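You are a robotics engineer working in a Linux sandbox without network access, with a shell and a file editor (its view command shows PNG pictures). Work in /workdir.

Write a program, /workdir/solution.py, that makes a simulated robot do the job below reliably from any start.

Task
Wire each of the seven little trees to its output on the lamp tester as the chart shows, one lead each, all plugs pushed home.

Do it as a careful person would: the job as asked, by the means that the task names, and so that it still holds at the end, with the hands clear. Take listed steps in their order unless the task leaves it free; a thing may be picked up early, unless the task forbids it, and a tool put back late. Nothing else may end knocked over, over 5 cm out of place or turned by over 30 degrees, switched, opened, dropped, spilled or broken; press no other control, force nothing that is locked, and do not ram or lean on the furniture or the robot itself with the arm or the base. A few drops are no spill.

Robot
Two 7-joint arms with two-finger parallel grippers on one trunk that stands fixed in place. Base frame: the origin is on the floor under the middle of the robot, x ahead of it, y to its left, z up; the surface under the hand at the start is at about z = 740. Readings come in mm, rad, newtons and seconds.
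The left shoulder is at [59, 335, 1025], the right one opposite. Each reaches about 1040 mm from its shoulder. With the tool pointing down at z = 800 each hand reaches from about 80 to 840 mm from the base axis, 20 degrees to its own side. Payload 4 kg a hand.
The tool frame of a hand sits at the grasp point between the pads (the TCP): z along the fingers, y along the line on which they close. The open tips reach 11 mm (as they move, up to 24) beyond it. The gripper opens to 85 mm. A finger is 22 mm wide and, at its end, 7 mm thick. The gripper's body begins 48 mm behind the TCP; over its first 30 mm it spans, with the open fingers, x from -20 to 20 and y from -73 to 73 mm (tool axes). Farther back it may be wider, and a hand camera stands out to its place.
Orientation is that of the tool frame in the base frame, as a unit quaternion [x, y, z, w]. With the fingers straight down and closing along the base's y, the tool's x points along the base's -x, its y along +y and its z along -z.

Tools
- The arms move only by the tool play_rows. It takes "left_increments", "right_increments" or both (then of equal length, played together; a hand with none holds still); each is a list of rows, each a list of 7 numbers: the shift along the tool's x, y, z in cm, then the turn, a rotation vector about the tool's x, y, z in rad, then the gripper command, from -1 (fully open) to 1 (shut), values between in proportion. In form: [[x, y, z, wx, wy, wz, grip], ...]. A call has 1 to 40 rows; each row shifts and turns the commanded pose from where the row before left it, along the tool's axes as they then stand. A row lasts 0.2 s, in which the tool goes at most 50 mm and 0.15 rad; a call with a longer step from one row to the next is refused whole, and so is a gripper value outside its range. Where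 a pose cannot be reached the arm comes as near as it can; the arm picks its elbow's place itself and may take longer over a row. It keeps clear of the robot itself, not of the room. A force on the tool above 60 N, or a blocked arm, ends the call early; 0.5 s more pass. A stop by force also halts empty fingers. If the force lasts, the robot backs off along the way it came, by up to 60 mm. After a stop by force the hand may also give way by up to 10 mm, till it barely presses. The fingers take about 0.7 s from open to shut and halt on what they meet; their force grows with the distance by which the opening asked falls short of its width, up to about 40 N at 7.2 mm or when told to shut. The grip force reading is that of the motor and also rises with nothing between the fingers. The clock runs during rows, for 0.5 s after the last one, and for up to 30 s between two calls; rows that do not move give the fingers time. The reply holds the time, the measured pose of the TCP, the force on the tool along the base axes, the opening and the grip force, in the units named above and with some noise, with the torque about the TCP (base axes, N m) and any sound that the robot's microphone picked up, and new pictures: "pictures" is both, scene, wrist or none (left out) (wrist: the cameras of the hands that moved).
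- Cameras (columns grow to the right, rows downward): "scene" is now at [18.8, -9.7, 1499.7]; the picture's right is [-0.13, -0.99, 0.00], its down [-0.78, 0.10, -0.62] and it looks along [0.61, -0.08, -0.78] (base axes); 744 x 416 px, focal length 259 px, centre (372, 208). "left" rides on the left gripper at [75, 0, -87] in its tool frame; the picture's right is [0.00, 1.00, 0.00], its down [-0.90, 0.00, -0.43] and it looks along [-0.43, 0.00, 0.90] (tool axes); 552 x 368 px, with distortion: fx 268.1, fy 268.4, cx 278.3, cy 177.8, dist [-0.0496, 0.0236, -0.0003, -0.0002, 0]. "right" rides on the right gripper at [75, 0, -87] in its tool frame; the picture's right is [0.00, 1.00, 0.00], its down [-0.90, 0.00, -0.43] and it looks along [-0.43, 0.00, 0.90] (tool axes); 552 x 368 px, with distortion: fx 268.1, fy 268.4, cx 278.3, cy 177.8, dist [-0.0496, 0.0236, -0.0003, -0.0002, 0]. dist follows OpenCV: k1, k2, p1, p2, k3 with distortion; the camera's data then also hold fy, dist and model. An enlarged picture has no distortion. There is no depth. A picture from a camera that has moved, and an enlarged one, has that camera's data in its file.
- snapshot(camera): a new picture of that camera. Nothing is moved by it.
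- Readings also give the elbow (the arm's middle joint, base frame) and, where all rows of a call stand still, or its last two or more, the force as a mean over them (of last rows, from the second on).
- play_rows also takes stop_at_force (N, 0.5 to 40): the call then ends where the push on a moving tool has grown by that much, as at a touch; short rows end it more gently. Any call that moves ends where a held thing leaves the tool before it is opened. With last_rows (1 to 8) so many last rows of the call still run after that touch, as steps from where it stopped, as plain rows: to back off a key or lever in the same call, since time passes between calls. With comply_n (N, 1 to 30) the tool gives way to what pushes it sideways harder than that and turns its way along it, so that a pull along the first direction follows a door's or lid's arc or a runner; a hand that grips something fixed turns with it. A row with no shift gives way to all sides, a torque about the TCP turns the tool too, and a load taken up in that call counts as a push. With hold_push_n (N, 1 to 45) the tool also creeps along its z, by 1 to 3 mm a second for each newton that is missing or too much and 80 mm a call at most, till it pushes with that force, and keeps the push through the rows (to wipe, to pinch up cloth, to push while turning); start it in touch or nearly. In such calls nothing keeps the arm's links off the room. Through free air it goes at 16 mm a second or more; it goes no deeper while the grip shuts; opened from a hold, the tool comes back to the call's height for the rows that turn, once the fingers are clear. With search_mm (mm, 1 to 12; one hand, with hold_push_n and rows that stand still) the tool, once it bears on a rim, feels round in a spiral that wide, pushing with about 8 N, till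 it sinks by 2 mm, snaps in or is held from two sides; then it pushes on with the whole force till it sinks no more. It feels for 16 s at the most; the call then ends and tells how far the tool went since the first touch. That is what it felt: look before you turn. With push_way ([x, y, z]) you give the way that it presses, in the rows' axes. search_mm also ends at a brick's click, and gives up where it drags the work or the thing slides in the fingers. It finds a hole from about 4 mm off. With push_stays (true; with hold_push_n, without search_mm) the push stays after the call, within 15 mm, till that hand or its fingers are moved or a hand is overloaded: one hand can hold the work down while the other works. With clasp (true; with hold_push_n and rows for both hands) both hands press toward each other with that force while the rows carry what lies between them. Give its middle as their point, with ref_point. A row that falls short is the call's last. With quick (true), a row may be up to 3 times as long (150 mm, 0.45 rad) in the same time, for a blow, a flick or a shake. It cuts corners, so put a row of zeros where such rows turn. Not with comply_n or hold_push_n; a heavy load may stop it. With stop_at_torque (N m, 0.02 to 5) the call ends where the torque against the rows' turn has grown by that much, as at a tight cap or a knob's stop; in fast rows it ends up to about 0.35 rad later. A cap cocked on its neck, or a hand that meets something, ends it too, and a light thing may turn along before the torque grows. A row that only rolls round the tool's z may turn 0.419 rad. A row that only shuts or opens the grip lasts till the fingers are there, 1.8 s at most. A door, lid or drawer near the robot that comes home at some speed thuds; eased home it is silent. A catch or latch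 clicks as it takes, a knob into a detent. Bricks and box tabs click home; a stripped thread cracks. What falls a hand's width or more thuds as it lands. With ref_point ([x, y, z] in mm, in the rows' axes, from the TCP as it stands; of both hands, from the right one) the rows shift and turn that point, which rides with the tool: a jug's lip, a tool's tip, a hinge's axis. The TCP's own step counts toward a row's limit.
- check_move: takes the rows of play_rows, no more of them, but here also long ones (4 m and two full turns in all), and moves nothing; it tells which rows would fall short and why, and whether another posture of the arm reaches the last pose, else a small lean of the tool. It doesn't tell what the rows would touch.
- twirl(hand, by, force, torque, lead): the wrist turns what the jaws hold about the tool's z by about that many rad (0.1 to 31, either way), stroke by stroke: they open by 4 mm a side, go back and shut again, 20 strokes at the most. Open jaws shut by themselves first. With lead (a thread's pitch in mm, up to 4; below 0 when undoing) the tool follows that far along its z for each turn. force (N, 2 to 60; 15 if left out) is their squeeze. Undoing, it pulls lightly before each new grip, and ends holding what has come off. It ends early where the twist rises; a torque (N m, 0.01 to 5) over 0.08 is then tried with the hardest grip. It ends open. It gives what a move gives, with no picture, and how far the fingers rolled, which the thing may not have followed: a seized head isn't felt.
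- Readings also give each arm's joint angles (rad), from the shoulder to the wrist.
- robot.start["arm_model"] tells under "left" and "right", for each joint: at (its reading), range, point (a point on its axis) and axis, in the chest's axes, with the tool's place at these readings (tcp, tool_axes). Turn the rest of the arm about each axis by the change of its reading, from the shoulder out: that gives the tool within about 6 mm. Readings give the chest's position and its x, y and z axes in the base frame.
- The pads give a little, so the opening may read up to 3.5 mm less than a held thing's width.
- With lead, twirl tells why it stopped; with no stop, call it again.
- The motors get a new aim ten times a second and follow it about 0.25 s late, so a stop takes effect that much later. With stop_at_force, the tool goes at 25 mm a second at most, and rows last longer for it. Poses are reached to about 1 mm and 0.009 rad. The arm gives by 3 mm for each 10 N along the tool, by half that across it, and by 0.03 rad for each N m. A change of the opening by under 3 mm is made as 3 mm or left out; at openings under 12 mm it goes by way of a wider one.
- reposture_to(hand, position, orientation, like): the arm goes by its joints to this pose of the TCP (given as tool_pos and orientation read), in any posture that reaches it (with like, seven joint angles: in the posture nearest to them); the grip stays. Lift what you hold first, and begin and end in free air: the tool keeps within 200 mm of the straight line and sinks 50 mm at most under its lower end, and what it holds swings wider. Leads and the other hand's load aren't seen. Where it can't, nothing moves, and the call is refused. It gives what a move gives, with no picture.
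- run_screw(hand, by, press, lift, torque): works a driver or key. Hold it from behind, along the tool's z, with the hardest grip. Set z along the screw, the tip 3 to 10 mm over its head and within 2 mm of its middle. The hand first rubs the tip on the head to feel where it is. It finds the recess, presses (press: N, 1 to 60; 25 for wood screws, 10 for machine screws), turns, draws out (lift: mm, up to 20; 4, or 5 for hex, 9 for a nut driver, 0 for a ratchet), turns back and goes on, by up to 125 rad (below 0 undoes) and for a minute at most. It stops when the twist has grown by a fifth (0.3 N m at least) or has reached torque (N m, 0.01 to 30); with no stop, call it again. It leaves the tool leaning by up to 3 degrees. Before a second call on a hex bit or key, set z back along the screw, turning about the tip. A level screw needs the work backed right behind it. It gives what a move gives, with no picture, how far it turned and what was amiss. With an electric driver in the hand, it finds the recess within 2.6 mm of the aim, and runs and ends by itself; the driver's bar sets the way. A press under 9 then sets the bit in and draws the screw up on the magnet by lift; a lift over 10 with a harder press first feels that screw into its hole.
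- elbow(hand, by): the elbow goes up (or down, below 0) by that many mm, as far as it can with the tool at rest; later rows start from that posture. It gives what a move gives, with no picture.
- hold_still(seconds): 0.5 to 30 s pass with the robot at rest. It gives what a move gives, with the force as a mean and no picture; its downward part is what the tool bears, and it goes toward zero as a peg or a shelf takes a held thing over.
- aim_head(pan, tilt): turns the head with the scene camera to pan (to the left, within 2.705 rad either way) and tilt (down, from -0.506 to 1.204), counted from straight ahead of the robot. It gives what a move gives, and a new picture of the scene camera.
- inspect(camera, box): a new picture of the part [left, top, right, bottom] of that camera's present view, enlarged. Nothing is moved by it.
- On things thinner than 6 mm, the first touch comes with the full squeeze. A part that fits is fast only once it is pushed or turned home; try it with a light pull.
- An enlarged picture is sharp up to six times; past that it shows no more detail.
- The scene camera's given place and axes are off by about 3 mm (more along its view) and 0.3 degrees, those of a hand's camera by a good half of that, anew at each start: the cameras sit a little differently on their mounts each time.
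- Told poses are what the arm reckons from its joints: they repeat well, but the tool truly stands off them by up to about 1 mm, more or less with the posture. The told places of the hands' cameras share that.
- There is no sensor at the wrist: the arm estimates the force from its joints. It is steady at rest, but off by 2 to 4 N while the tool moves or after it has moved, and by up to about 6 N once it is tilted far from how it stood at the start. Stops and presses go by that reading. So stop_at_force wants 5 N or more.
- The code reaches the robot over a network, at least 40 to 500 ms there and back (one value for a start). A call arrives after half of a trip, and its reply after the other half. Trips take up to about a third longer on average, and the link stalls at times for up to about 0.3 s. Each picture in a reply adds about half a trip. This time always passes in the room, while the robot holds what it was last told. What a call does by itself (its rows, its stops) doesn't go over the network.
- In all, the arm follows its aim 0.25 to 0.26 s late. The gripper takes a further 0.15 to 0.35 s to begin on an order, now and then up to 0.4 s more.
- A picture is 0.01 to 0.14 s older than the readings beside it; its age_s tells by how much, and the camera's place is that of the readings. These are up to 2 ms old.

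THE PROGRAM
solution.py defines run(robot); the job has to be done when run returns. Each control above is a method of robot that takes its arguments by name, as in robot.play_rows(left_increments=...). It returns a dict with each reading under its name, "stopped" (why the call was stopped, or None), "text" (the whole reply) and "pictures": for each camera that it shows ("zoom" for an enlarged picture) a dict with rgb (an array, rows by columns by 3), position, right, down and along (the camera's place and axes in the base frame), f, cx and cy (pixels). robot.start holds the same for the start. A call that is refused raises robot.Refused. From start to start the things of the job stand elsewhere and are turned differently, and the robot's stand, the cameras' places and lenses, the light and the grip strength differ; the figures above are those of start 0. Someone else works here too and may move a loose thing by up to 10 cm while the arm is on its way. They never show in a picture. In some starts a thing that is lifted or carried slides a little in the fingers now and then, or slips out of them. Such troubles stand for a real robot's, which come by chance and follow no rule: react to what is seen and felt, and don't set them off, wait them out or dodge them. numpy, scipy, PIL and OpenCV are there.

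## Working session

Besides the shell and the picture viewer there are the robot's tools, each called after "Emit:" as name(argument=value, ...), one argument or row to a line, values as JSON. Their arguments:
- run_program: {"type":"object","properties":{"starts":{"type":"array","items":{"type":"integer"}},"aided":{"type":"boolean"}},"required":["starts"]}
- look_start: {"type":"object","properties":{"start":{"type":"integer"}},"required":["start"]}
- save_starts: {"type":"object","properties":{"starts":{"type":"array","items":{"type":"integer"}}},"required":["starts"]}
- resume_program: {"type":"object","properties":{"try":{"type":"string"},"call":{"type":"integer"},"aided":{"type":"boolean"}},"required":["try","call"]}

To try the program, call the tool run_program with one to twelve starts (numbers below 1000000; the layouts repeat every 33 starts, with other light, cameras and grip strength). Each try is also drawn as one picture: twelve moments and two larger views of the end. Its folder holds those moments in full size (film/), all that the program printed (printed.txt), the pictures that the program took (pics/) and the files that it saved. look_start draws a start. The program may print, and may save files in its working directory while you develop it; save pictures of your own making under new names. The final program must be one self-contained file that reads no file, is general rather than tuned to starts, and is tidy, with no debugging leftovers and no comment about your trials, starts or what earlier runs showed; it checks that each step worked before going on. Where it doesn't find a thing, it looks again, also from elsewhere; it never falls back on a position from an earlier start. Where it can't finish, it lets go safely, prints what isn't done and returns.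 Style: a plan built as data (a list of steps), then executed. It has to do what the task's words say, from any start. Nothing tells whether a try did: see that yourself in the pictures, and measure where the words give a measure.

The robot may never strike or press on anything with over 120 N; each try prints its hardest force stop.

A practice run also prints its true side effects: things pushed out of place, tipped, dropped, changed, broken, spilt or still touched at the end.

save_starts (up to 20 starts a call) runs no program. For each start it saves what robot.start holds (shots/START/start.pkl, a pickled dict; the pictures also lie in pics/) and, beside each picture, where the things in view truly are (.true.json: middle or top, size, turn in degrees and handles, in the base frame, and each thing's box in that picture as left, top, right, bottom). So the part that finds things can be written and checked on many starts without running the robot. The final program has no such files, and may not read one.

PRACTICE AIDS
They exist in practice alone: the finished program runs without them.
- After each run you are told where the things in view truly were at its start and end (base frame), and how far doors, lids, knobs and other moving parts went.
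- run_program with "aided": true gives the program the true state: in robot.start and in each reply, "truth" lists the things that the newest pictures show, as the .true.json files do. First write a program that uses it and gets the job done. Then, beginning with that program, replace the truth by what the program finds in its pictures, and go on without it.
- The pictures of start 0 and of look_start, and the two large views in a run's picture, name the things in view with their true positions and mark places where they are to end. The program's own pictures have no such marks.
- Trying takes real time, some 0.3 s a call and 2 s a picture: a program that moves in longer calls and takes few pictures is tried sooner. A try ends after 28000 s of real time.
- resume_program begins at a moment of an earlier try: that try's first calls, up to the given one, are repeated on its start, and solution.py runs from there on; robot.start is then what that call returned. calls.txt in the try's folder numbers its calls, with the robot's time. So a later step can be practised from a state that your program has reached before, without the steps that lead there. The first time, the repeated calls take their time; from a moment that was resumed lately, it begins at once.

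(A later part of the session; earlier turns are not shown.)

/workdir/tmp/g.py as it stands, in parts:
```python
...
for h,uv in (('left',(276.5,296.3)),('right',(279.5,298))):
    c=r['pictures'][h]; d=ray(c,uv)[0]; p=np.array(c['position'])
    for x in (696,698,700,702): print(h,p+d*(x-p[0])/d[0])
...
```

View /workdir/tmp/m.png

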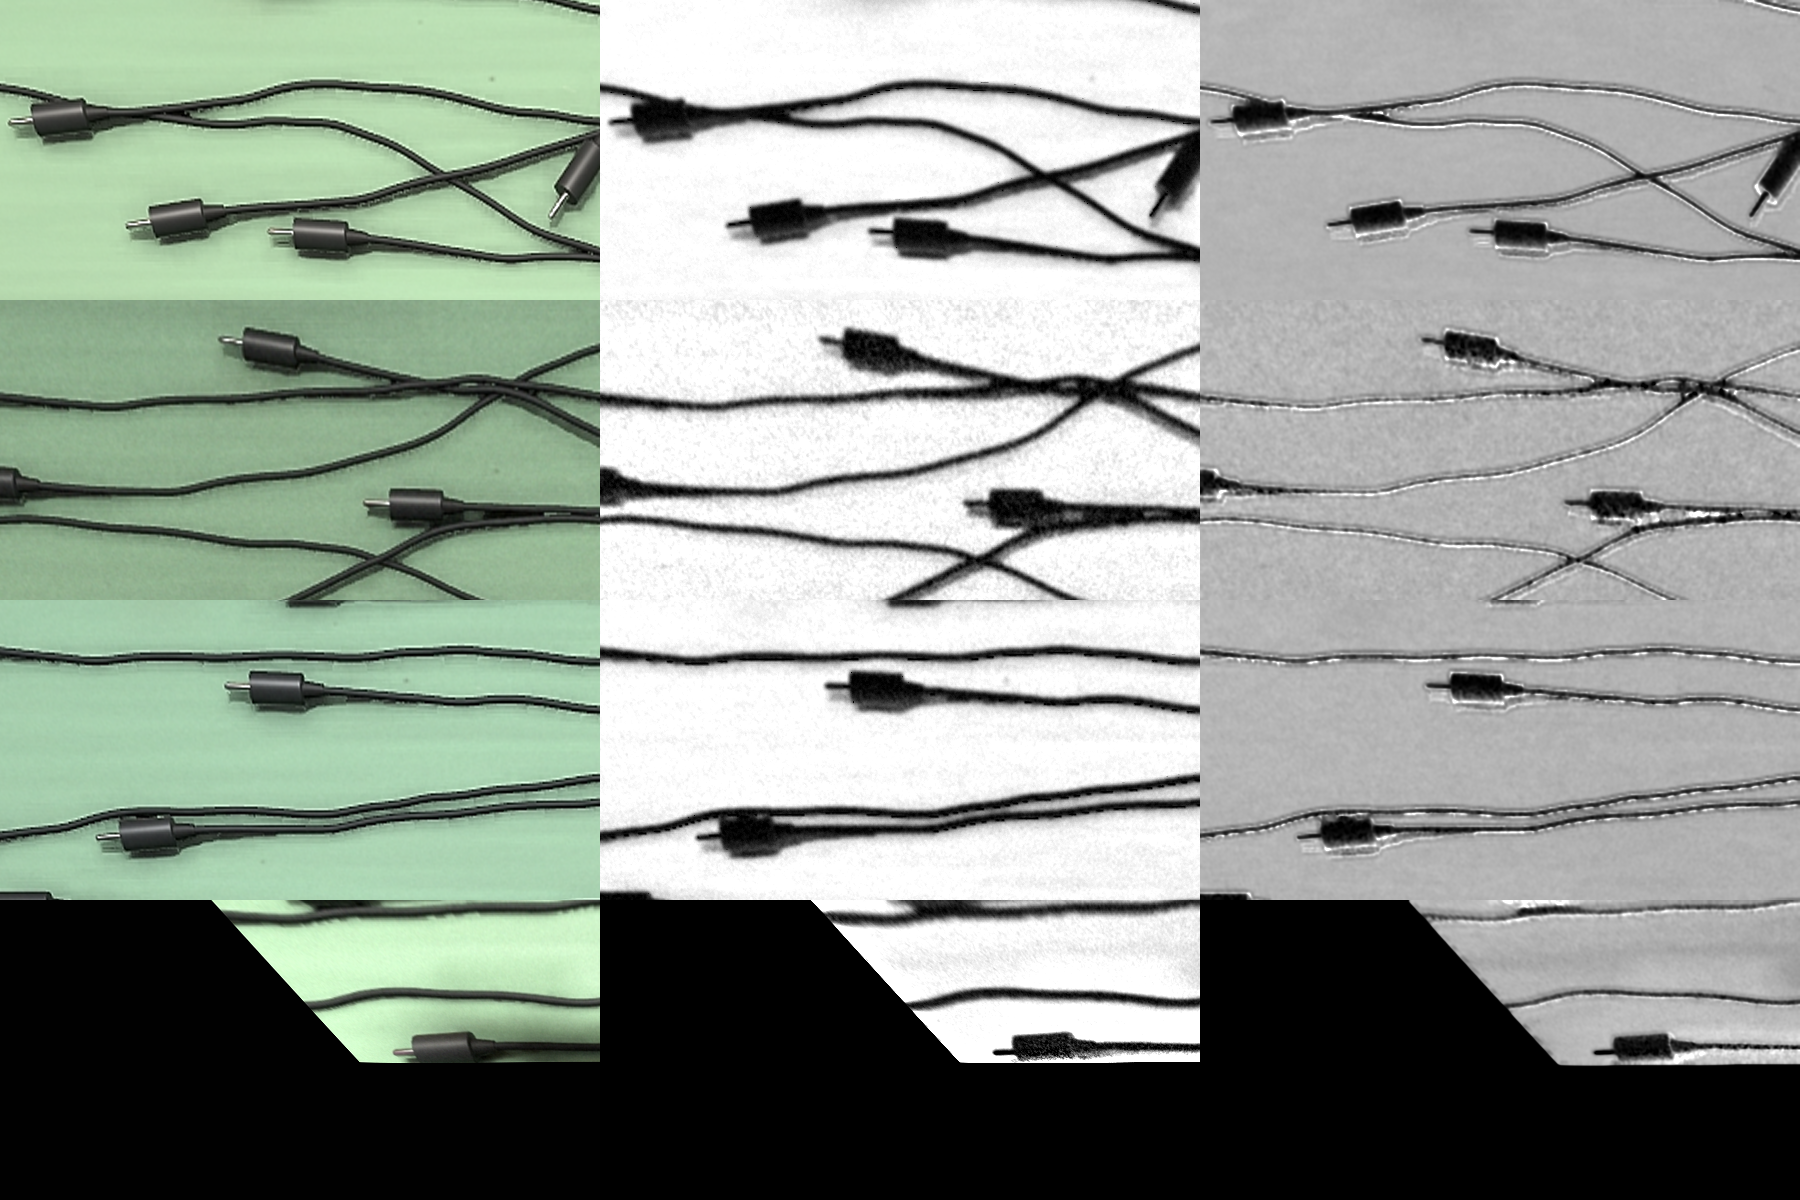

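```bash
mkdir -p /workdir/src; cd /workdir; cat > src/a_head.py <<'E'
"""Wire each little tree to its output on the lamp tester, as the chart shows.

The head camera finds the boxes, reads the chart and follows every cord from plug to
plug. The hands move one plug at a time, aim by their own cameras and push until the
plug snaps home. Lengths are in mm, angles in rad. A yaw is the way in which a pin points.
"""
from dataclasses import dataclass, field, replace
from functools import lru_cache

import cv2
import numpy as np
from scipy import ndimage
from scipy.optimize import linear_sum_assignment
from scipy.spatial import cKDTree
from scipy.spatial.transform import Rotation

# The things of the job. Places along a plug count from the middle of its body.
TABLE = 740.0
PLUG_RADIUS = 7.0
PLUG_Z = TABLE + PLUG_RADIUS
CORD_Z = TABLE + 2.0
SOCKET_Z = TABLE + 30.0
RING_RADIUS = 8.0
BODY_END, PIN_END, CONE_END = 13.0, 27.0, -23.0
CORD_LENGTH = 441.0
TREE_TOP = TABLE + 165.0
LEADS_DEPTH = 320.0
LEADS_HALF_WIDTH = 600.0

UP = np.array([0.0, 0.0, 1.0])


class Mishap(Exception):
    """A step did not go as it should; it may be tried again after a new look."""


# ---------------------------------------------------------------- geometry and pictures

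def ahead(yaw):
    return np.array([np.cos(yaw), np.sin(yaw), 0.0])


def leftward(yaw):
    return ahead(yaw + np.pi / 2)


def wrap(angle):
    return (angle + np.pi) % (2 * np.pi) - np.pi


def at_height(point, z):
    return np.array([point[0], point[1], z], float)


def local(points, origin, yaw):
    """Level coordinates (ahead, leftward) of points in a frame that stands at origin."""
    frame = np.array([ahead(yaw)[:2], leftward(yaw)[:2]])
    return (np.asarray(points)[..., :2] - origin[:2]) @ frame.T


def project(cam, points):
    """Pixels (column, row) of base-frame points."""
    axes = np.array([cam["right"], cam["down"], cam["along"]], np.float32)
    q = (np.asarray(points, np.float32) - np.asarray(cam["position"], np.float32)) @ axes.T
    depth = np.maximum(q[..., 2], 1.0)
    x, y = q[..., 0] / depth, q[..., 1] / depth
    if "dist" in cam:
        k1, k2, p1, p2, k3 = (float(k) for k in cam["dist"])
        r2 = np.minimum(x * x + y * y, 4.0)
        gain = 1 + r2 * (k1 + r2 * (k2 + r2 * k3))
        x, y = (x * gain + 2 * p1 * x * y + p2 * (r2 + 2 * x * x),
                y * gain + 2 * p2 * x * y + p1 * (r2 + 2 * y * y))
    return np.stack([cam["cx"] + cam["f"] * x, cam["cy"] + cam.get("fy", cam["f"]) * y], -1)


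def slide_to_height(points, eye, z):
    """Where the lines of sight from eye through points meet the height z."""
    rays = np.asarray(points, float) - eye
    return eye + rays * ((z - eye[2]) / rays[..., 2:])


class View:
    """A plane as some pictures show it: pixel (row, col) is origin + row*down + col*right."""

    def __init__(self, cams, origin, down, right, shape):
        self.origin, self.down, self.right = origin, down, right
        self.eye = np.asarray(cams[0]["position"], float)
        points = self.place(*np.indices(shape, np.float32))
        self.rgb = np.zeros((*shape, 3), np.float32)
        best = np.zeros(shape, np.float32)
        for cam in cams:
            u, v = np.moveaxis(project(cam, points).astype(np.float32), -1, 0).copy()
            height, width = cam["rgb"].shape[:2]
            margin = np.minimum(np.minimum(u, width - 1 - u), np.minimum(v, height - 1 - v))
            part = cv2.remap(np.asarray(cam["rgb"], np.float32), u, v, cv2.INTER_LINEAR)
            np.copyto(self.rgb, part, where=(margin > best)[..., None])
            best = np.maximum(best, margin)
        self.seen = best > 0

    @classmethod
    def level(cls, cams, origin, yaw, along, across, step=1.0):
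        """The level plane through origin, over two ranges of the frame that stands there."""
        corner = origin + along[1] * ahead(yaw) + across[1] * leftward(yaw)
        shape = [int((high - low) / step) + 1 for low, high in (along, across)]
        return cls(cams, corner, -step * ahead(yaw), -step * leftward(yaw), shape)

    @classmethod
    def upright(cls, cams, origin, yaw, half_height, half_width, step):
        """The upright plane through origin that faces a pin with this yaw."""
        corner = origin + half_height * UP + half_width * leftward(yaw)
        shape = [int(2 * half / step) + 1 for half in (half_height, half_width)]
        return cls(cams, corner, -step * UP, -step * leftward(yaw), shape)

    def place(self, rows, cols):
        return self.origin + np.multiply.outer(rows, self.down) + np.multiply.outer(cols, self.right)

    def pixel(self, points):
        """(rows, cols) of points in the plane; a level plane also takes them without z."""
        n = np.shape(points)[-1]
        offset = points - self.origin[:n]
        return np.array([offset @ axis[:n] / (axis @ axis) for axis in (self.down, self.right)])

    def sample(self, image, points, order=1, outside=0.0):
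        return ndimage.map_coordinates(image, self.pixel(points), order=order, cval=outside)


def blur(image, sigma):
    return cv2.GaussianBlur(image, (0, 0), sigma)


def peaks(image, spacing, floor):
    """(rows, cols) of the local maxima above floor."""
    return np.nonzero((image >= cv2.dilate(image, np.ones((spacing, spacing)))) & (image > floor))


def grid(*ranges):
    """All combinations of the values in the ranges, one a row."""
    return np.stack(np.meshgrid(*ranges, indexing="ij"), -1).reshape(-1, len(ranges))


def span(low, high, step):
    return np.arange(low, high + step / 2, step)


E
cat > src/b_boxes.py <<'E'
# ---------------------------------------------------------------- boxes and their sockets

@dataclass(eq=False)
class Box:
    """The tester or a trough. Its place is the middle of its row of sockets."""
    name: str
    count: int
    pitch: float
    width: float
    top: float
    has_trees: bool
    depth: float = 100.0
    place: np.ndarray = None
    yaw: float = 0.0
    looks: np.ndarray = None
    filled: set = field(default_factory=set)

    def offsets(self):
        return self.pitch * ((self.count - 1) / 2 - np.arange(self.count))

    def socket(self, index):
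        return self.place + self.offsets()[index] * leftward(self.yaw)

    def corners(self):
        return np.array([at_height(self.place + a * ahead(self.yaw) + b * leftward(self.yaw), z)
                         for a, b, z in grid([0, self.depth], [-self.width / 2, self.width / 2],
                                             [TABLE, self.top])])

    def holds(self, points, margin):
        """Which points lie in the box or among its trees, or within margin of them."""
        inward, across = np.moveaxis(local(points, self.place, self.yaw), -1, 0)
        top = np.where(self.has_trees & (inward > 35 - margin), TREE_TOP, self.top)
        return ((inward > -margin) & (inward < self.depth + margin)
                & (abs(across) < self.width / 2 + margin) & (points[..., 2] < top + margin))


@dataclass(frozen=True)
class Socket:
    box: Box
    index: int

    @property
    def place(self):
        return self.box.socket(self.index)

    @property
    def filled(self):
        return self.index in self.box.filled

    def __str__(self):
        return f"socket {self.index + 1} of the {self.box.name}"


def new_boxes():
    return [Box("tester", 7, 38.0, 276.0, TABLE + 70, False),
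            Box("long trough", 4, 62.0, 258.0, TABLE + 55, True),
            Box("short trough", 3, 62.0, 196.0, TABLE + 55, True)]


def ring_map(view):
    """How much each point of an upright view looks like the middle of a socket's ring."""
    step = np.linalg.norm(view.right)
    image = blur(np.log(view.rgb + 12), 0.5 / step)
    gx, gy = (cv2.Sobel(image, cv2.CV_32F, *d) / (8 * step) for d in ((1, 0), (0, 1)))
    total = np.zeros(image.shape[:2], np.float32)
    turns = np.linspace(0, np.pi, 8, endpoint=False)
    for turn in turns:
        c, s = float(np.cos(turn)), float(np.sin(turn))
        radial = np.linalg.norm(c * gx + s * gy, axis=2)
        tangent = np.linalg.norm(c * gy - s * gx, axis=2)
        edge = blur((radial - tangent) / (radial + tangent + 0.06), 0.6 / step)
        for radius, weight in ((RING_RADIUS, 0.7), (2.3, 0.3)):
            for side in (-radius / step, radius / step):
                shift = np.float32([[1, 0, -side * c], [0, 1, -side * s]])
                total += weight * cv2.warpAffine(edge, shift, total.shape[::-1])
    return total / (2 * len(turns))


def ring_scores(view, rings, points):
    """The ring map at points of the sockets' height, seen through the upright view."""
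    normal = np.cross(view.down, view.right)
    rays = points - view.eye
    through = view.eye + rays * ((view.origin - view.eye) @ normal / (rays @ normal))[..., None]
    return view.sample(rings, through)


def top_view(cams, box, place, yaw, margin):
    """The front strip of a box's top, as it would look at this place."""
    half = box.width / 2 + 6 + margin
    return View.level(cams, at_height(place, box.top), yaw, (-8 - margin, 42 + margin), (-half, half))


def find_boxes(cams, middle):
    """The three boxes near middle, known by their rows of empty rings; None if one is missing."""
    view = View.upright(cams, at_height(middle, SOCKET_Z), 0.0, 170, LEADS_HALF_WIDTH, 0.7)
    rings = ring_map(view)
    spots = slide_to_height(view.place(*peaks(rings, 15, 0.22)), view.eye, SOCKET_Z)
    boxes = new_boxes()
    for box in boxes:
        if not len(spots):
            return None
        yaws = span(-0.55, 0.55, 0.005)
        lefts = np.array([leftward(yaw) for yaw in yaws])
        middles = spots[:, None, None] - box.offsets()[:, None, None] * lefts
        sockets = middles[..., None, :] + box.offsets()[:, None] * lefts[:, None]
        scores = ring_scores(view, rings, sockets)
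        fit = scores.mean(-1) + 0.3 * scores.min(-1)
        best = np.unravel_index(fit.argmax(), fit.shape)
        if fit[best] < 0.3:
            return None
        near = sockets[best][:, None] + grid(span(-2.5, 2.5, 0.25), span(-2.5, 2.5, 0.25), [0])
        found = near[np.arange(box.count), ring_scores(view, rings, near).argmax(1)]
        left = box.offsets() @ found
        box.place, box.yaw = found.mean(0), np.arctan2(-left[0], left[1])
        box.looks = top_view(cams, box, box.place, box.yaw, 0).rgb
        spots = spots[abs(local(spots, box.place, box.yaw)[:, 1]) > box.width / 2]
    return boxes


def follow_box(cams, box):
    """Find a box again by the look of its top. Returns False if it is not to be seen."""
    def best_match(place, yaws, margin):
        matches = []
        for yaw in yaws:
            view = top_view(cams, box, place, yaw, margin)
            _, score, _, (col, row) = cv2.minMaxLoc(
                cv2.matchTemplate(view.rgb, box.looks, cv2.TM_CCOEFF_NORMED))
            matches.append((score, place + (row - margin) * view.down + (col - margin) * view.right, yaw))
        return max(matches, key=lambda match: match[0])

    score, place, yaw = best_match(box.place, box.yaw + span(-0.01, 0.01, 0.005), 4)
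    if score < 0.93:
        score, place, yaw = best_match(box.place, box.yaw + span(-0.48, 0.48, 0.04), 125)
        score, place, yaw = best_match(place, yaw + span(-0.03, 0.03, 0.005), 6)
    if score < 0.6:
        return False
    box.place, box.yaw = place, yaw
    return True


def ring_colour(cams, socket):
    """The colour of a tree's ring, against the white of its trough."""
    view = View.upright(cams, socket.place, socket.box.yaw, 14, 14, 0.5)
    radius = np.hypot(*(np.indices(view.seen.shape) - 28)) / 2
    return (np.median(view.rgb[(radius > 3.5) & (radius < 6.5)], 0)
            / np.median(view.rgb[(radius > 11) & (radius < 14)], 0))


# ---------------------------------------------------------------- the chart

GLYPHS = {
    1: "..### ##### ..### ..### ..### ..### ..###",
    2: ".###. ##.## ##.## ..##. .##.. ##... #####",
    3: ".###. ##.## ...## ..##. ...## ##.## .###.",
    4: "..##. .###. .###. ##.#. ##.#. ##### ...#.",
    5: "##### ##... ####. ##.## ...## ##.## .###.",
    6: ".###. ##.## ##... ##### ##.## ##.## .###.",
    7: "##### ...## ...## ..##. .##.. .##.. .##..",
}


def blobs_on_paper(rgb, mask):
    """The blobs of a mask that have white paper all round: (middle, points, colour against it)."""
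    count, labels, stats, middles = cv2.connectedComponentsWithStats(mask.astype(np.uint8))
    bright = np.percentile(rgb.min(2), 95)
    found = []
    for k in range(1, count):
        if stats[k, cv2.CC_STAT_AREA] < 100:
            continue
        blob = (labels == k).astype(np.uint8)
        rim = cv2.dilate(blob, np.ones((11, 11))) > cv2.dilate(blob, np.ones((5, 5)))
        paper = np.percentile(rgb[rim], 40, axis=0)
        if paper.min() > 0.65 * bright and paper.min() > 0.75 * paper.max():
            found.append((middles[k], np.argwhere(blob)[:, ::-1], np.median(rgb[blob > 0], 0) / paper))
    return found


def read_chart(cam):
    """The chart's columns as (colour of the tree, number of its output); None if unclear."""
    rgb = blur(np.asarray(cam["rgb"], np.float32) + 1, 0.6)
    value = rgb.max(2)
    dark = value < 0.55 * cv2.morphologyEx(value, cv2.MORPH_CLOSE, np.ones((25, 25)))
    inked = [blob for blob in blobs_on_paper(rgb, dark) if np.ptp(blob[2]) < 0.12]
    digits = sorted(inked, key=lambda blob: -len(blob[1]))[:len(GLYPHS)]
    if len(digits) < len(GLYPHS):
        return None
    digits.sort(key=lambda blob: blob[0][0])
    middles = np.array([blob[0] for blob in digits])
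    row = (middles[-1] - middles[0]) / (len(digits) - 1)
    pitch = np.linalg.norm(row)
    if np.linalg.norm(np.diff(middles, axis=0) - row, axis=1).max() > 0.4 * pitch:
        return None

    tinted = cv2.morphologyEx((rgb.min(2) < 0.72 * value).astype(np.uint8), cv2.MORPH_OPEN,
                              np.ones((int(pitch / 4),) * 2))
    discs = {int(np.argmin(abs((middles - middle) @ row))): (middle, colour)
             for middle, points, colour in blobs_on_paper(rgb, tinted)
             if 0.2 < len(points) / pitch ** 2 < 0.7}
    if len(discs) < len(digits) - 1:
        return None
    rises = np.polyfit(list(discs), [middles[k] - discs[k][0] for k in discs], 1)

    glyphs = np.array([[c == "#" for c in text if c != " "] for text in GLYPHS.values()], float)
    likeness = []
    for k, (_, points, _) in enumerate(digits):
        upright = np.linalg.solve(np.array([row, rises[0] * k + rises[1]]).T, points.T)
        shape = np.histogram2d(upright[1], upright[0], bins=(7, 5))[0].ravel()
        likeness.append([np.corrcoef(shape, glyph)[0, 1] for glyph in glyphs])
    columns, numbers = linear_sum_assignment(-np.array(likeness))
    if np.array(likeness)[columns, numbers].min() < 0.45:
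        return None
    return [(discs[k][1] if k in discs else np.ones(3), list(GLYPHS)[n]) for k, n in zip(columns, numbers)]


E
cat > tmp/off.py <<'E'
import sys,pickle,glob,json,time,os
def load_src():
    src=''.join(open(f).read() for f in sorted(glob.glob('/workdir/src/[a-y]_*.py')))
    open('/workdir/tmp/core.py','w').write(src)
load_src()
sys.path.insert(0,'/workdir/tmp')
from core import *
import core
def pic(path):
    c=json.load(open(path[:-4]+'.json')); c['rgb']=cv2.imread(path)[:,:,::-1].copy(); return c
def save(im,name='m'): cv2.imwrite(f'/workdir/tmp/{name}.png',np.clip(im,0,255).astype(np.uint8)[:,:,::-1] if im.ndim==3 else np.clip(im,0,255).astype(np.uint8))
np.set_printoptions(precision=2,suppress=True,linewidth=170)
E
cat > tmp/t2.py <<'E'
from off import *
ims=[]
for i,x in ((0,696),(1,664),(2,612),(7,652),(13,604),(18,660)):
    s=pickle.load(open(f'/workdir/runs/008_start{i}/survey.pkl','rb')); cams=[s['z0'],s['z1']]
    t=time.time(); B=find_boxes(cams,np.array([x,-20,0.])); print(i,time.time()-t)
    view = View.upright(cams, np.array([x,-20,SOCKET_Z]), 0.0, 50, 520, 0.7); r=ring_map(view)
    ims+=[view.rgb,np.repeat(r[...,None]*400,3,2)]
    for b in B:
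        near = np.array([b.socket(k) for k in range(b.count)])[:, None] + grid(span(-2.5, 2.5, 0.25), span(-2.5, 2.5, 0.25), [0])
        sc=ring_scores(view,r,near); f=near[np.arange(b.count),sc.argmax(1)]
        print(' ',b.name,b.place,round(np.degrees(b.yaw),1),'pitch %.2f'%(np.linalg.norm(f[0]-f[-1])/(b.count-1)),sc.max(1))
    t=time.time(); print([follow_box(cams,b) for b in B],time.time()-t)
    ch=read_chart(s['chart']); print([n for _,n in ch] if ch else None)
    if i==0 or i==13:
        print(np.array([c for c,_ in ch]).T); print(np.array([ring_colour(cams,Socket(b,k)) for b in B[1:] for k in range(b.count)]).T)
save(np.vstack(ims[:6]))
E
cd tmp; python3 t2.py
```

```text
0 1.1396746635437012
  tester [699.82 -80.41 770.  ] 0.4 pitch 38.21 [0.63 0.63 0.63 0.63 0.63 0.63 0.64]
  long trough [697.68 216.47 770.  ] 0.4 pitch 62.08 [0.55 0.57 0.52 0.56]
  short trough [ 670.45 -340.31  770.  ] -7.4 pitch 62.28 [0.46 0.46 0.44]
[True, True, True] 0.10849595069885254
NoneTraceback (most recent call last):
  File "/workdir/tmp/t2.py", line 15, in <module>
    print(np.array([c for c,_ in ch]).T); print(np.array([ring_colour(cams,Socket(b,k)) for b in B[1:] for k in range(b.count)]).T)
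                                 ^^
TypeError: 'NoneType' object is not iterable
```

View /workdir/tmp/m.png

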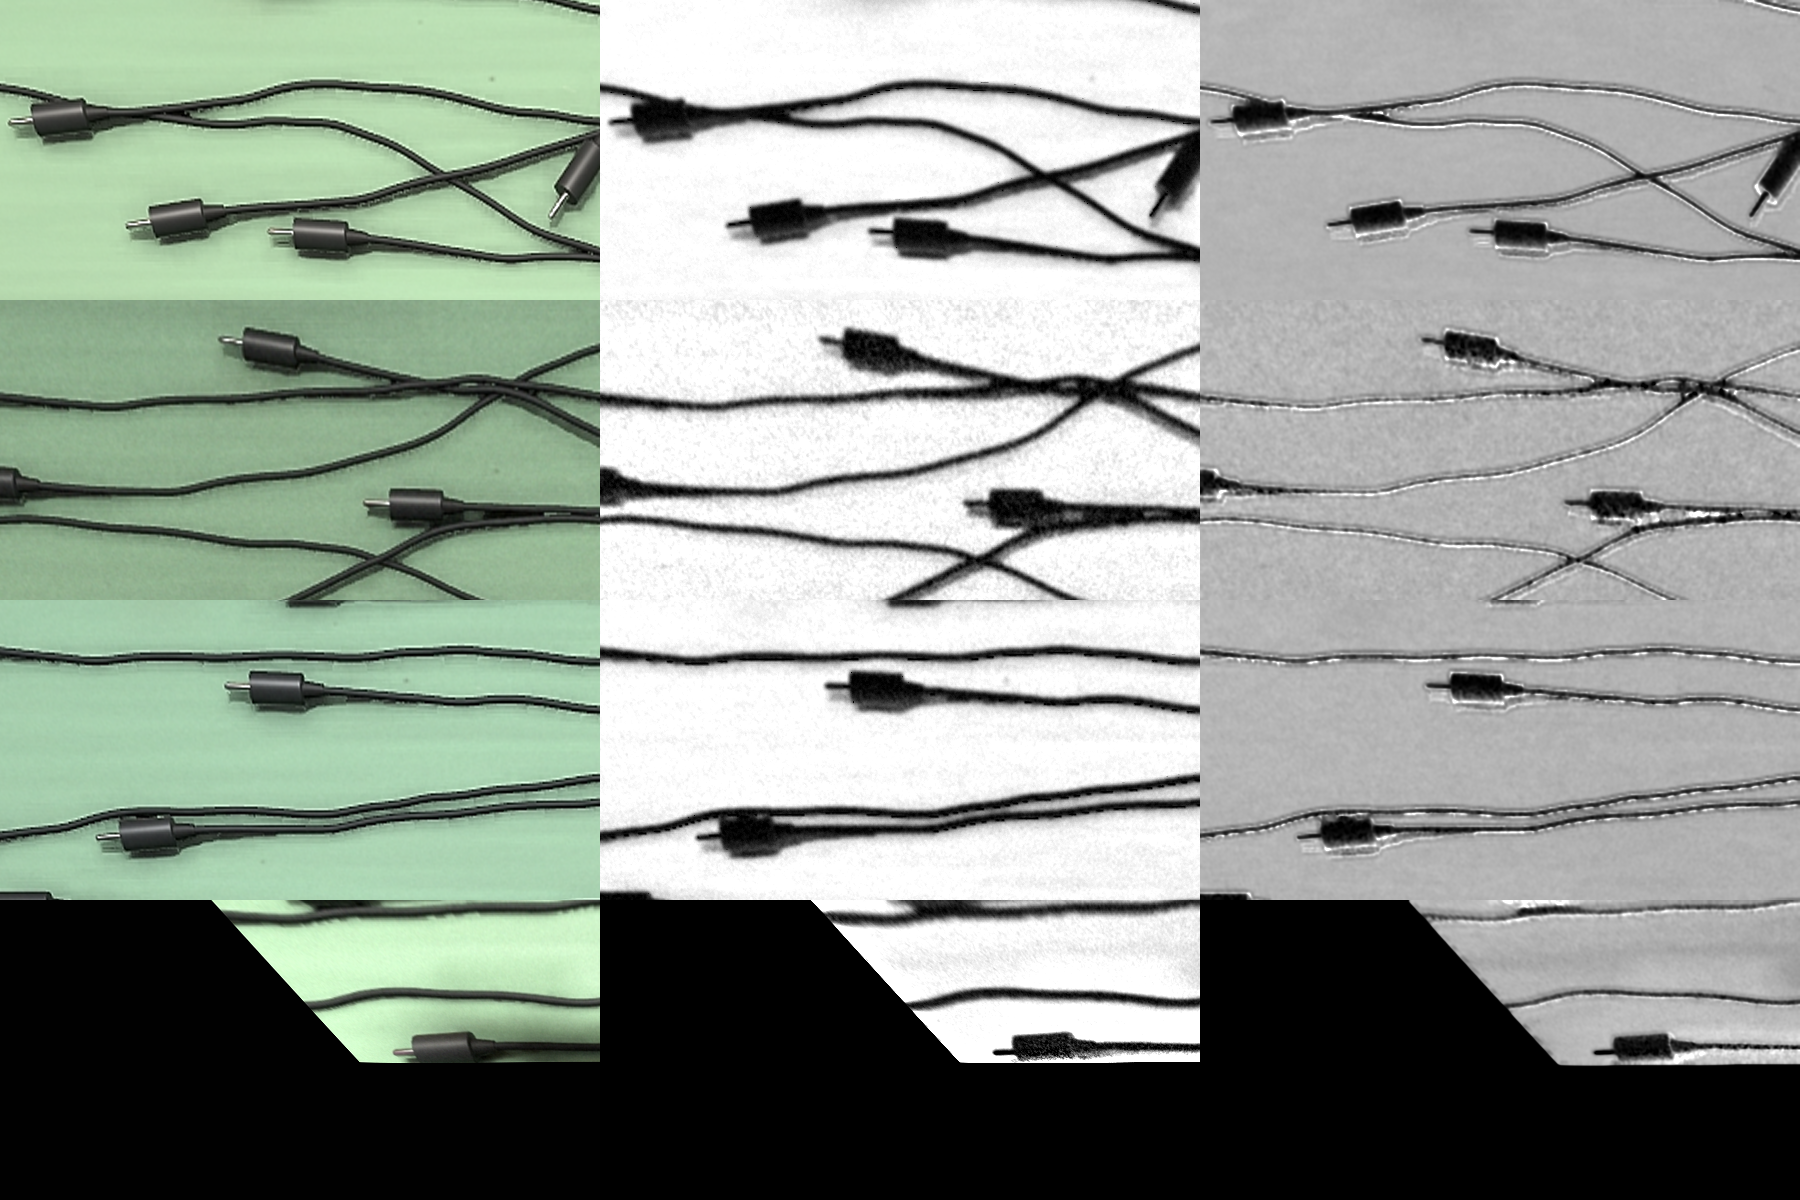

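```bash
cd /workdir && ls -la . src tmp runs && cat src/a_head.py
```

```text
.:
total 40
drwxr-xr-x  8 agent agent 4096 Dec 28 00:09 .
drwxr-xr-x 22 root  root  4096 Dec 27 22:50 ..
drwxr-xr-x  2 agent agent 4096 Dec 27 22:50 pics
drwxr-xr-x 13 agent agent 4096 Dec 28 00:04 runs
drwxr-xr-x 42 agent agent 4096 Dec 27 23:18 shots
-rw-r--r--  1 agent agent 4289 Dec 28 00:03 solution.py
drwxr-xr-x  2 agent agent 4096 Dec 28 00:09 src
drwxr-xr-x  3 agent agent 4096 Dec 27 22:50 start0
drwxr-xr-x  2 agent agent 4096 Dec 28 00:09 tmp

runs:
total 52
drwxr-xr-x 13 agent agent 4096 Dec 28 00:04 .
drwxr-xr-x  8 agent agent 4096 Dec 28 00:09 ..
drwxr-xr-x  3 agent agent 4096 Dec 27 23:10 002_start1
drwxr-xr-x  4 agent agent 4096 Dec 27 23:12 003_start0
drwxr-xr-x  4 agent agent 4096 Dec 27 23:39 005_start0
drwxr-xr-x  4 agent agent 4096 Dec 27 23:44 006_start0
drwxr-xr-x  4 agent agent 4096 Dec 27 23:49 007_start0
drwxr-xr-x  4 agent agent 4096 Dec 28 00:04 008_start0
drwxr-xr-x  4 agent agent 4096 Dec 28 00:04 008_start1
drwxr-xr-x  4 agent agent 4096 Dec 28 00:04 008_start13
drwxr-xr-x  4 agent agent 4096 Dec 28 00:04 008_start18
drwxr-xr-x  4 agent agent 4096 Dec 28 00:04 008_start2
drwxr-xr-x  4 agent agent 4096 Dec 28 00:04 008_start7

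src:
total 28
drwxr-xr-x 2 agent agent 4096 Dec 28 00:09 .
drwxr-xr-x 8 agent agent 4096 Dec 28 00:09 ..
-rw-r--r-- 1 agent agent 5510 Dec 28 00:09 a_head.py
-rw-r--r-- 1 agent agent 9334 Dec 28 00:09 b_boxes.py

tmp:
total 3332
drwxr-xr-x 2 agent agent    4096 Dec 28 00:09 .
drwxr-xr-x 8 agent agent    4096 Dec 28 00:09 ..
-rw-r--r-- 1 agent agent    1405 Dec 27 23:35 cam.py
-rw-r--r-- 1 agent agent   14844 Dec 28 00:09 core.py
-rw-r--r-- 1 agent agent     427 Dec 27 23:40 g.py
-rw-r--r-- 1 agent agent    1805 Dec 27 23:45 lib.py
-rw-r--r-- 1 agent agent 2138499 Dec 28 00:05 m.png
-rw-r--r-- 1 agent agent     836 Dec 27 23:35 m3.py
-rw-r--r-- 1 agent agent     540 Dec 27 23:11 mont.py
-rw-r--r-- 1 agent agent     579 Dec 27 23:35 mont2.py
-rw-r--r-- 1 agent agent 1203941 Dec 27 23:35 o.png
-rw-r--r-- 1 agent agent     595 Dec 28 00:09 off.py
-rw-r--r-- 1 agent agent     465 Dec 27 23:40 show.py
-rw-r--r-- 1 agent agent     768 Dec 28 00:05 t1.py
-rw-r--r-- 1 agent agent    1088 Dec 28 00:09 t2.py
"""Wire each little tree to its output on the lamp tester, as the chart shows.

The head camera finds the boxes, reads the chart and follows every cord from plug to
plug. The hands move one plug at a time, aim by their own cameras and push until the
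plug snaps home. Lengths are in mm, angles in rad. A yaw is the way in which a pin points.
"""
from dataclasses import dataclass, field, replace
from functools import lru_cache

import cv2
import numpy as np
from scipy import ndimage
from scipy.optimize import linear_sum_assignment
from scipy.spatial import cKDTree
from scipy.spatial.transform import Rotation

# The things of the job. Places along a plug count from the middle of its body.
TABLE = 740.0
PLUG_RADIUS = 7.0
PLUG_Z = TABLE + PLUG_RADIUS
CORD_Z = TABLE + 2.0
SOCKET_Z = TABLE + 30.0
RING_RADIUS = 8.0
BODY_END, PIN_END, CONE_END = 13.0, 27.0, -23.0
CORD_LENGTH = 441.0
TREE_TOP = TABLE + 165.0
LEADS_DEPTH = 320.0
LEADS_HALF_WIDTH = 600.0

UP = np.array([0.0, 0.0, 1.0])


class Mishap(Exception):
    """A step did not go as it should; it may be tried again after a new look."""


# ---------------------------------------------------------------- geometry and pictures

def ahead(yaw):
    return np.array([np.cos(yaw), np.sin(yaw), 0.0])


def leftward(yaw):
    return ahead(yaw + np.pi / 2)


def wrap(angle):
    return (angle + np.pi) % (2 * np.pi) - np.pi


def at_height(point, z):
    return np.array([point[0], point[1], z], float)


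def local(points, origin, yaw):
    """Level coordinates (ahead, leftward) of points in a frame that stands at origin."""
    frame = np.array([ahead(yaw)[:2], leftward(yaw)[:2]])
    return (np.asarray(points)[..., :2] - origin[:2]) @ frame.T


def project(cam, points):
    """Pixels (column, row) of base-frame points."""
    axes = np.array([cam["right"], cam["down"], cam["along"]], np.float32)
    q = (np.asarray(points, np.float32) - np.asarray(cam["position"], np.float32)) @ axes.T
    depth = np.maximum(q[..., 2], 1.0)
    x, y = q[..., 0] / depth, q[..., 1] / depth
    if "dist" in cam:
        k1, k2, p1, p2, k3 = (float(k) for k in cam["dist"])
        r2 = np.minimum(x * x + y * y, 4.0)
        gain = 1 + r2 * (k1 + r2 * (k2 + r2 * k3))
        x, y = (x * gain + 2 * p1 * x * y + p2 * (r2 + 2 * x * x),
                y * gain + 2 * p2 * x * y + p1 * (r2 + 2 * y * y))
    return np.stack([cam["cx"] + cam["f"] * x, cam["cy"] + cam.get("fy", cam["f"]) * y], -1)


def slide_to_height(points, eye, z):
    """Where the lines of sight from eye through points meet the height z."""
    rays = np.asarray(points, float) - eye
    return eye + rays * ((z - eye[2]) / rays[..., 2:])


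class View:
    """A plane as some pictures show it: pixel (row, col) is origin + row*down + col*right."""

    def __init__(self, cams, origin, down, right, shape):
        self.origin, self.down, self.right = origin, down, right
        self.eye = np.asarray(cams[0]["position"], float)
        points = self.place(*np.indices(shape, np.float32))
        self.rgb = np.zeros((*shape, 3), np.float32)
        best = np.zeros(shape, np.float32)
        for cam in cams:
            u, v = np.moveaxis(project(cam, points).astype(np.float32), -1, 0).copy()
            height, width = cam["rgb"].shape[:2]
            margin = np.minimum(np.minimum(u, width - 1 - u), np.minimum(v, height - 1 - v))
            part = cv2.remap(np.asarray(cam["rgb"], np.float32), u, v, cv2.INTER_LINEAR)
            np.copyto(self.rgb, part, where=(margin > best)[..., None])
            best = np.maximum(best, margin)
        self.seen = best > 0

    @classmethod
    def level(cls, cams, origin, yaw, along, across, step=1.0):
        """The level plane through origin, over two ranges of the frame that stands there."""
        corner = origin + along[1] * ahead(yaw) + across[1] * leftward(yaw)
        shape = [int((high - low) / step) + 1 for low, high in (along, across)]
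        return cls(cams, corner, -step * ahead(yaw), -step * leftward(yaw), shape)

    @classmethod
    def upright(cls, cams, origin, yaw, half_height, half_width, step):
        """The upright plane through origin that faces a pin with this yaw."""
        corner = origin + half_height * UP + half_width * leftward(yaw)
        shape = [int(2 * half / step) + 1 for half in (half_height, half_width)]
        return cls(cams, corner, -step * UP, -step * leftward(yaw), shape)

    def place(self, rows, cols):
        return self.origin + np.multiply.outer(rows, self.down) + np.multiply.outer(cols, self.right)

    def pixel(self, points):
        """(rows, cols) of points in the plane; a level plane also takes them without z."""
        n = np.shape(points)[-1]
        offset = points - self.origin[:n]
        return np.array([offset @ axis[:n] / (axis @ axis) for axis in (self.down, self.right)])

    def sample(self, image, points, order=1, outside=0.0):
        return ndimage.map_coordinates(image, self.pixel(points), order=order, cval=outside)


def blur(image, sigma):
    return cv2.GaussianBlur(image, (0, 0), sigma)


def peaks(image, spacing, floor):
    """(rows, cols) of the local maxima above floor."""
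    return np.nonzero((image >= cv2.dilate(image, np.ones((spacing, spacing)))) & (image > floor))


def grid(*ranges):
    """All combinations of the values in the ranges, one a row."""
    return np.stack(np.meshgrid(*ranges, indexing="ij"), -1).reshape(-1, len(ranges))


def span(low, high, step):
    return np.arange(low, high + step / 2, step)
```

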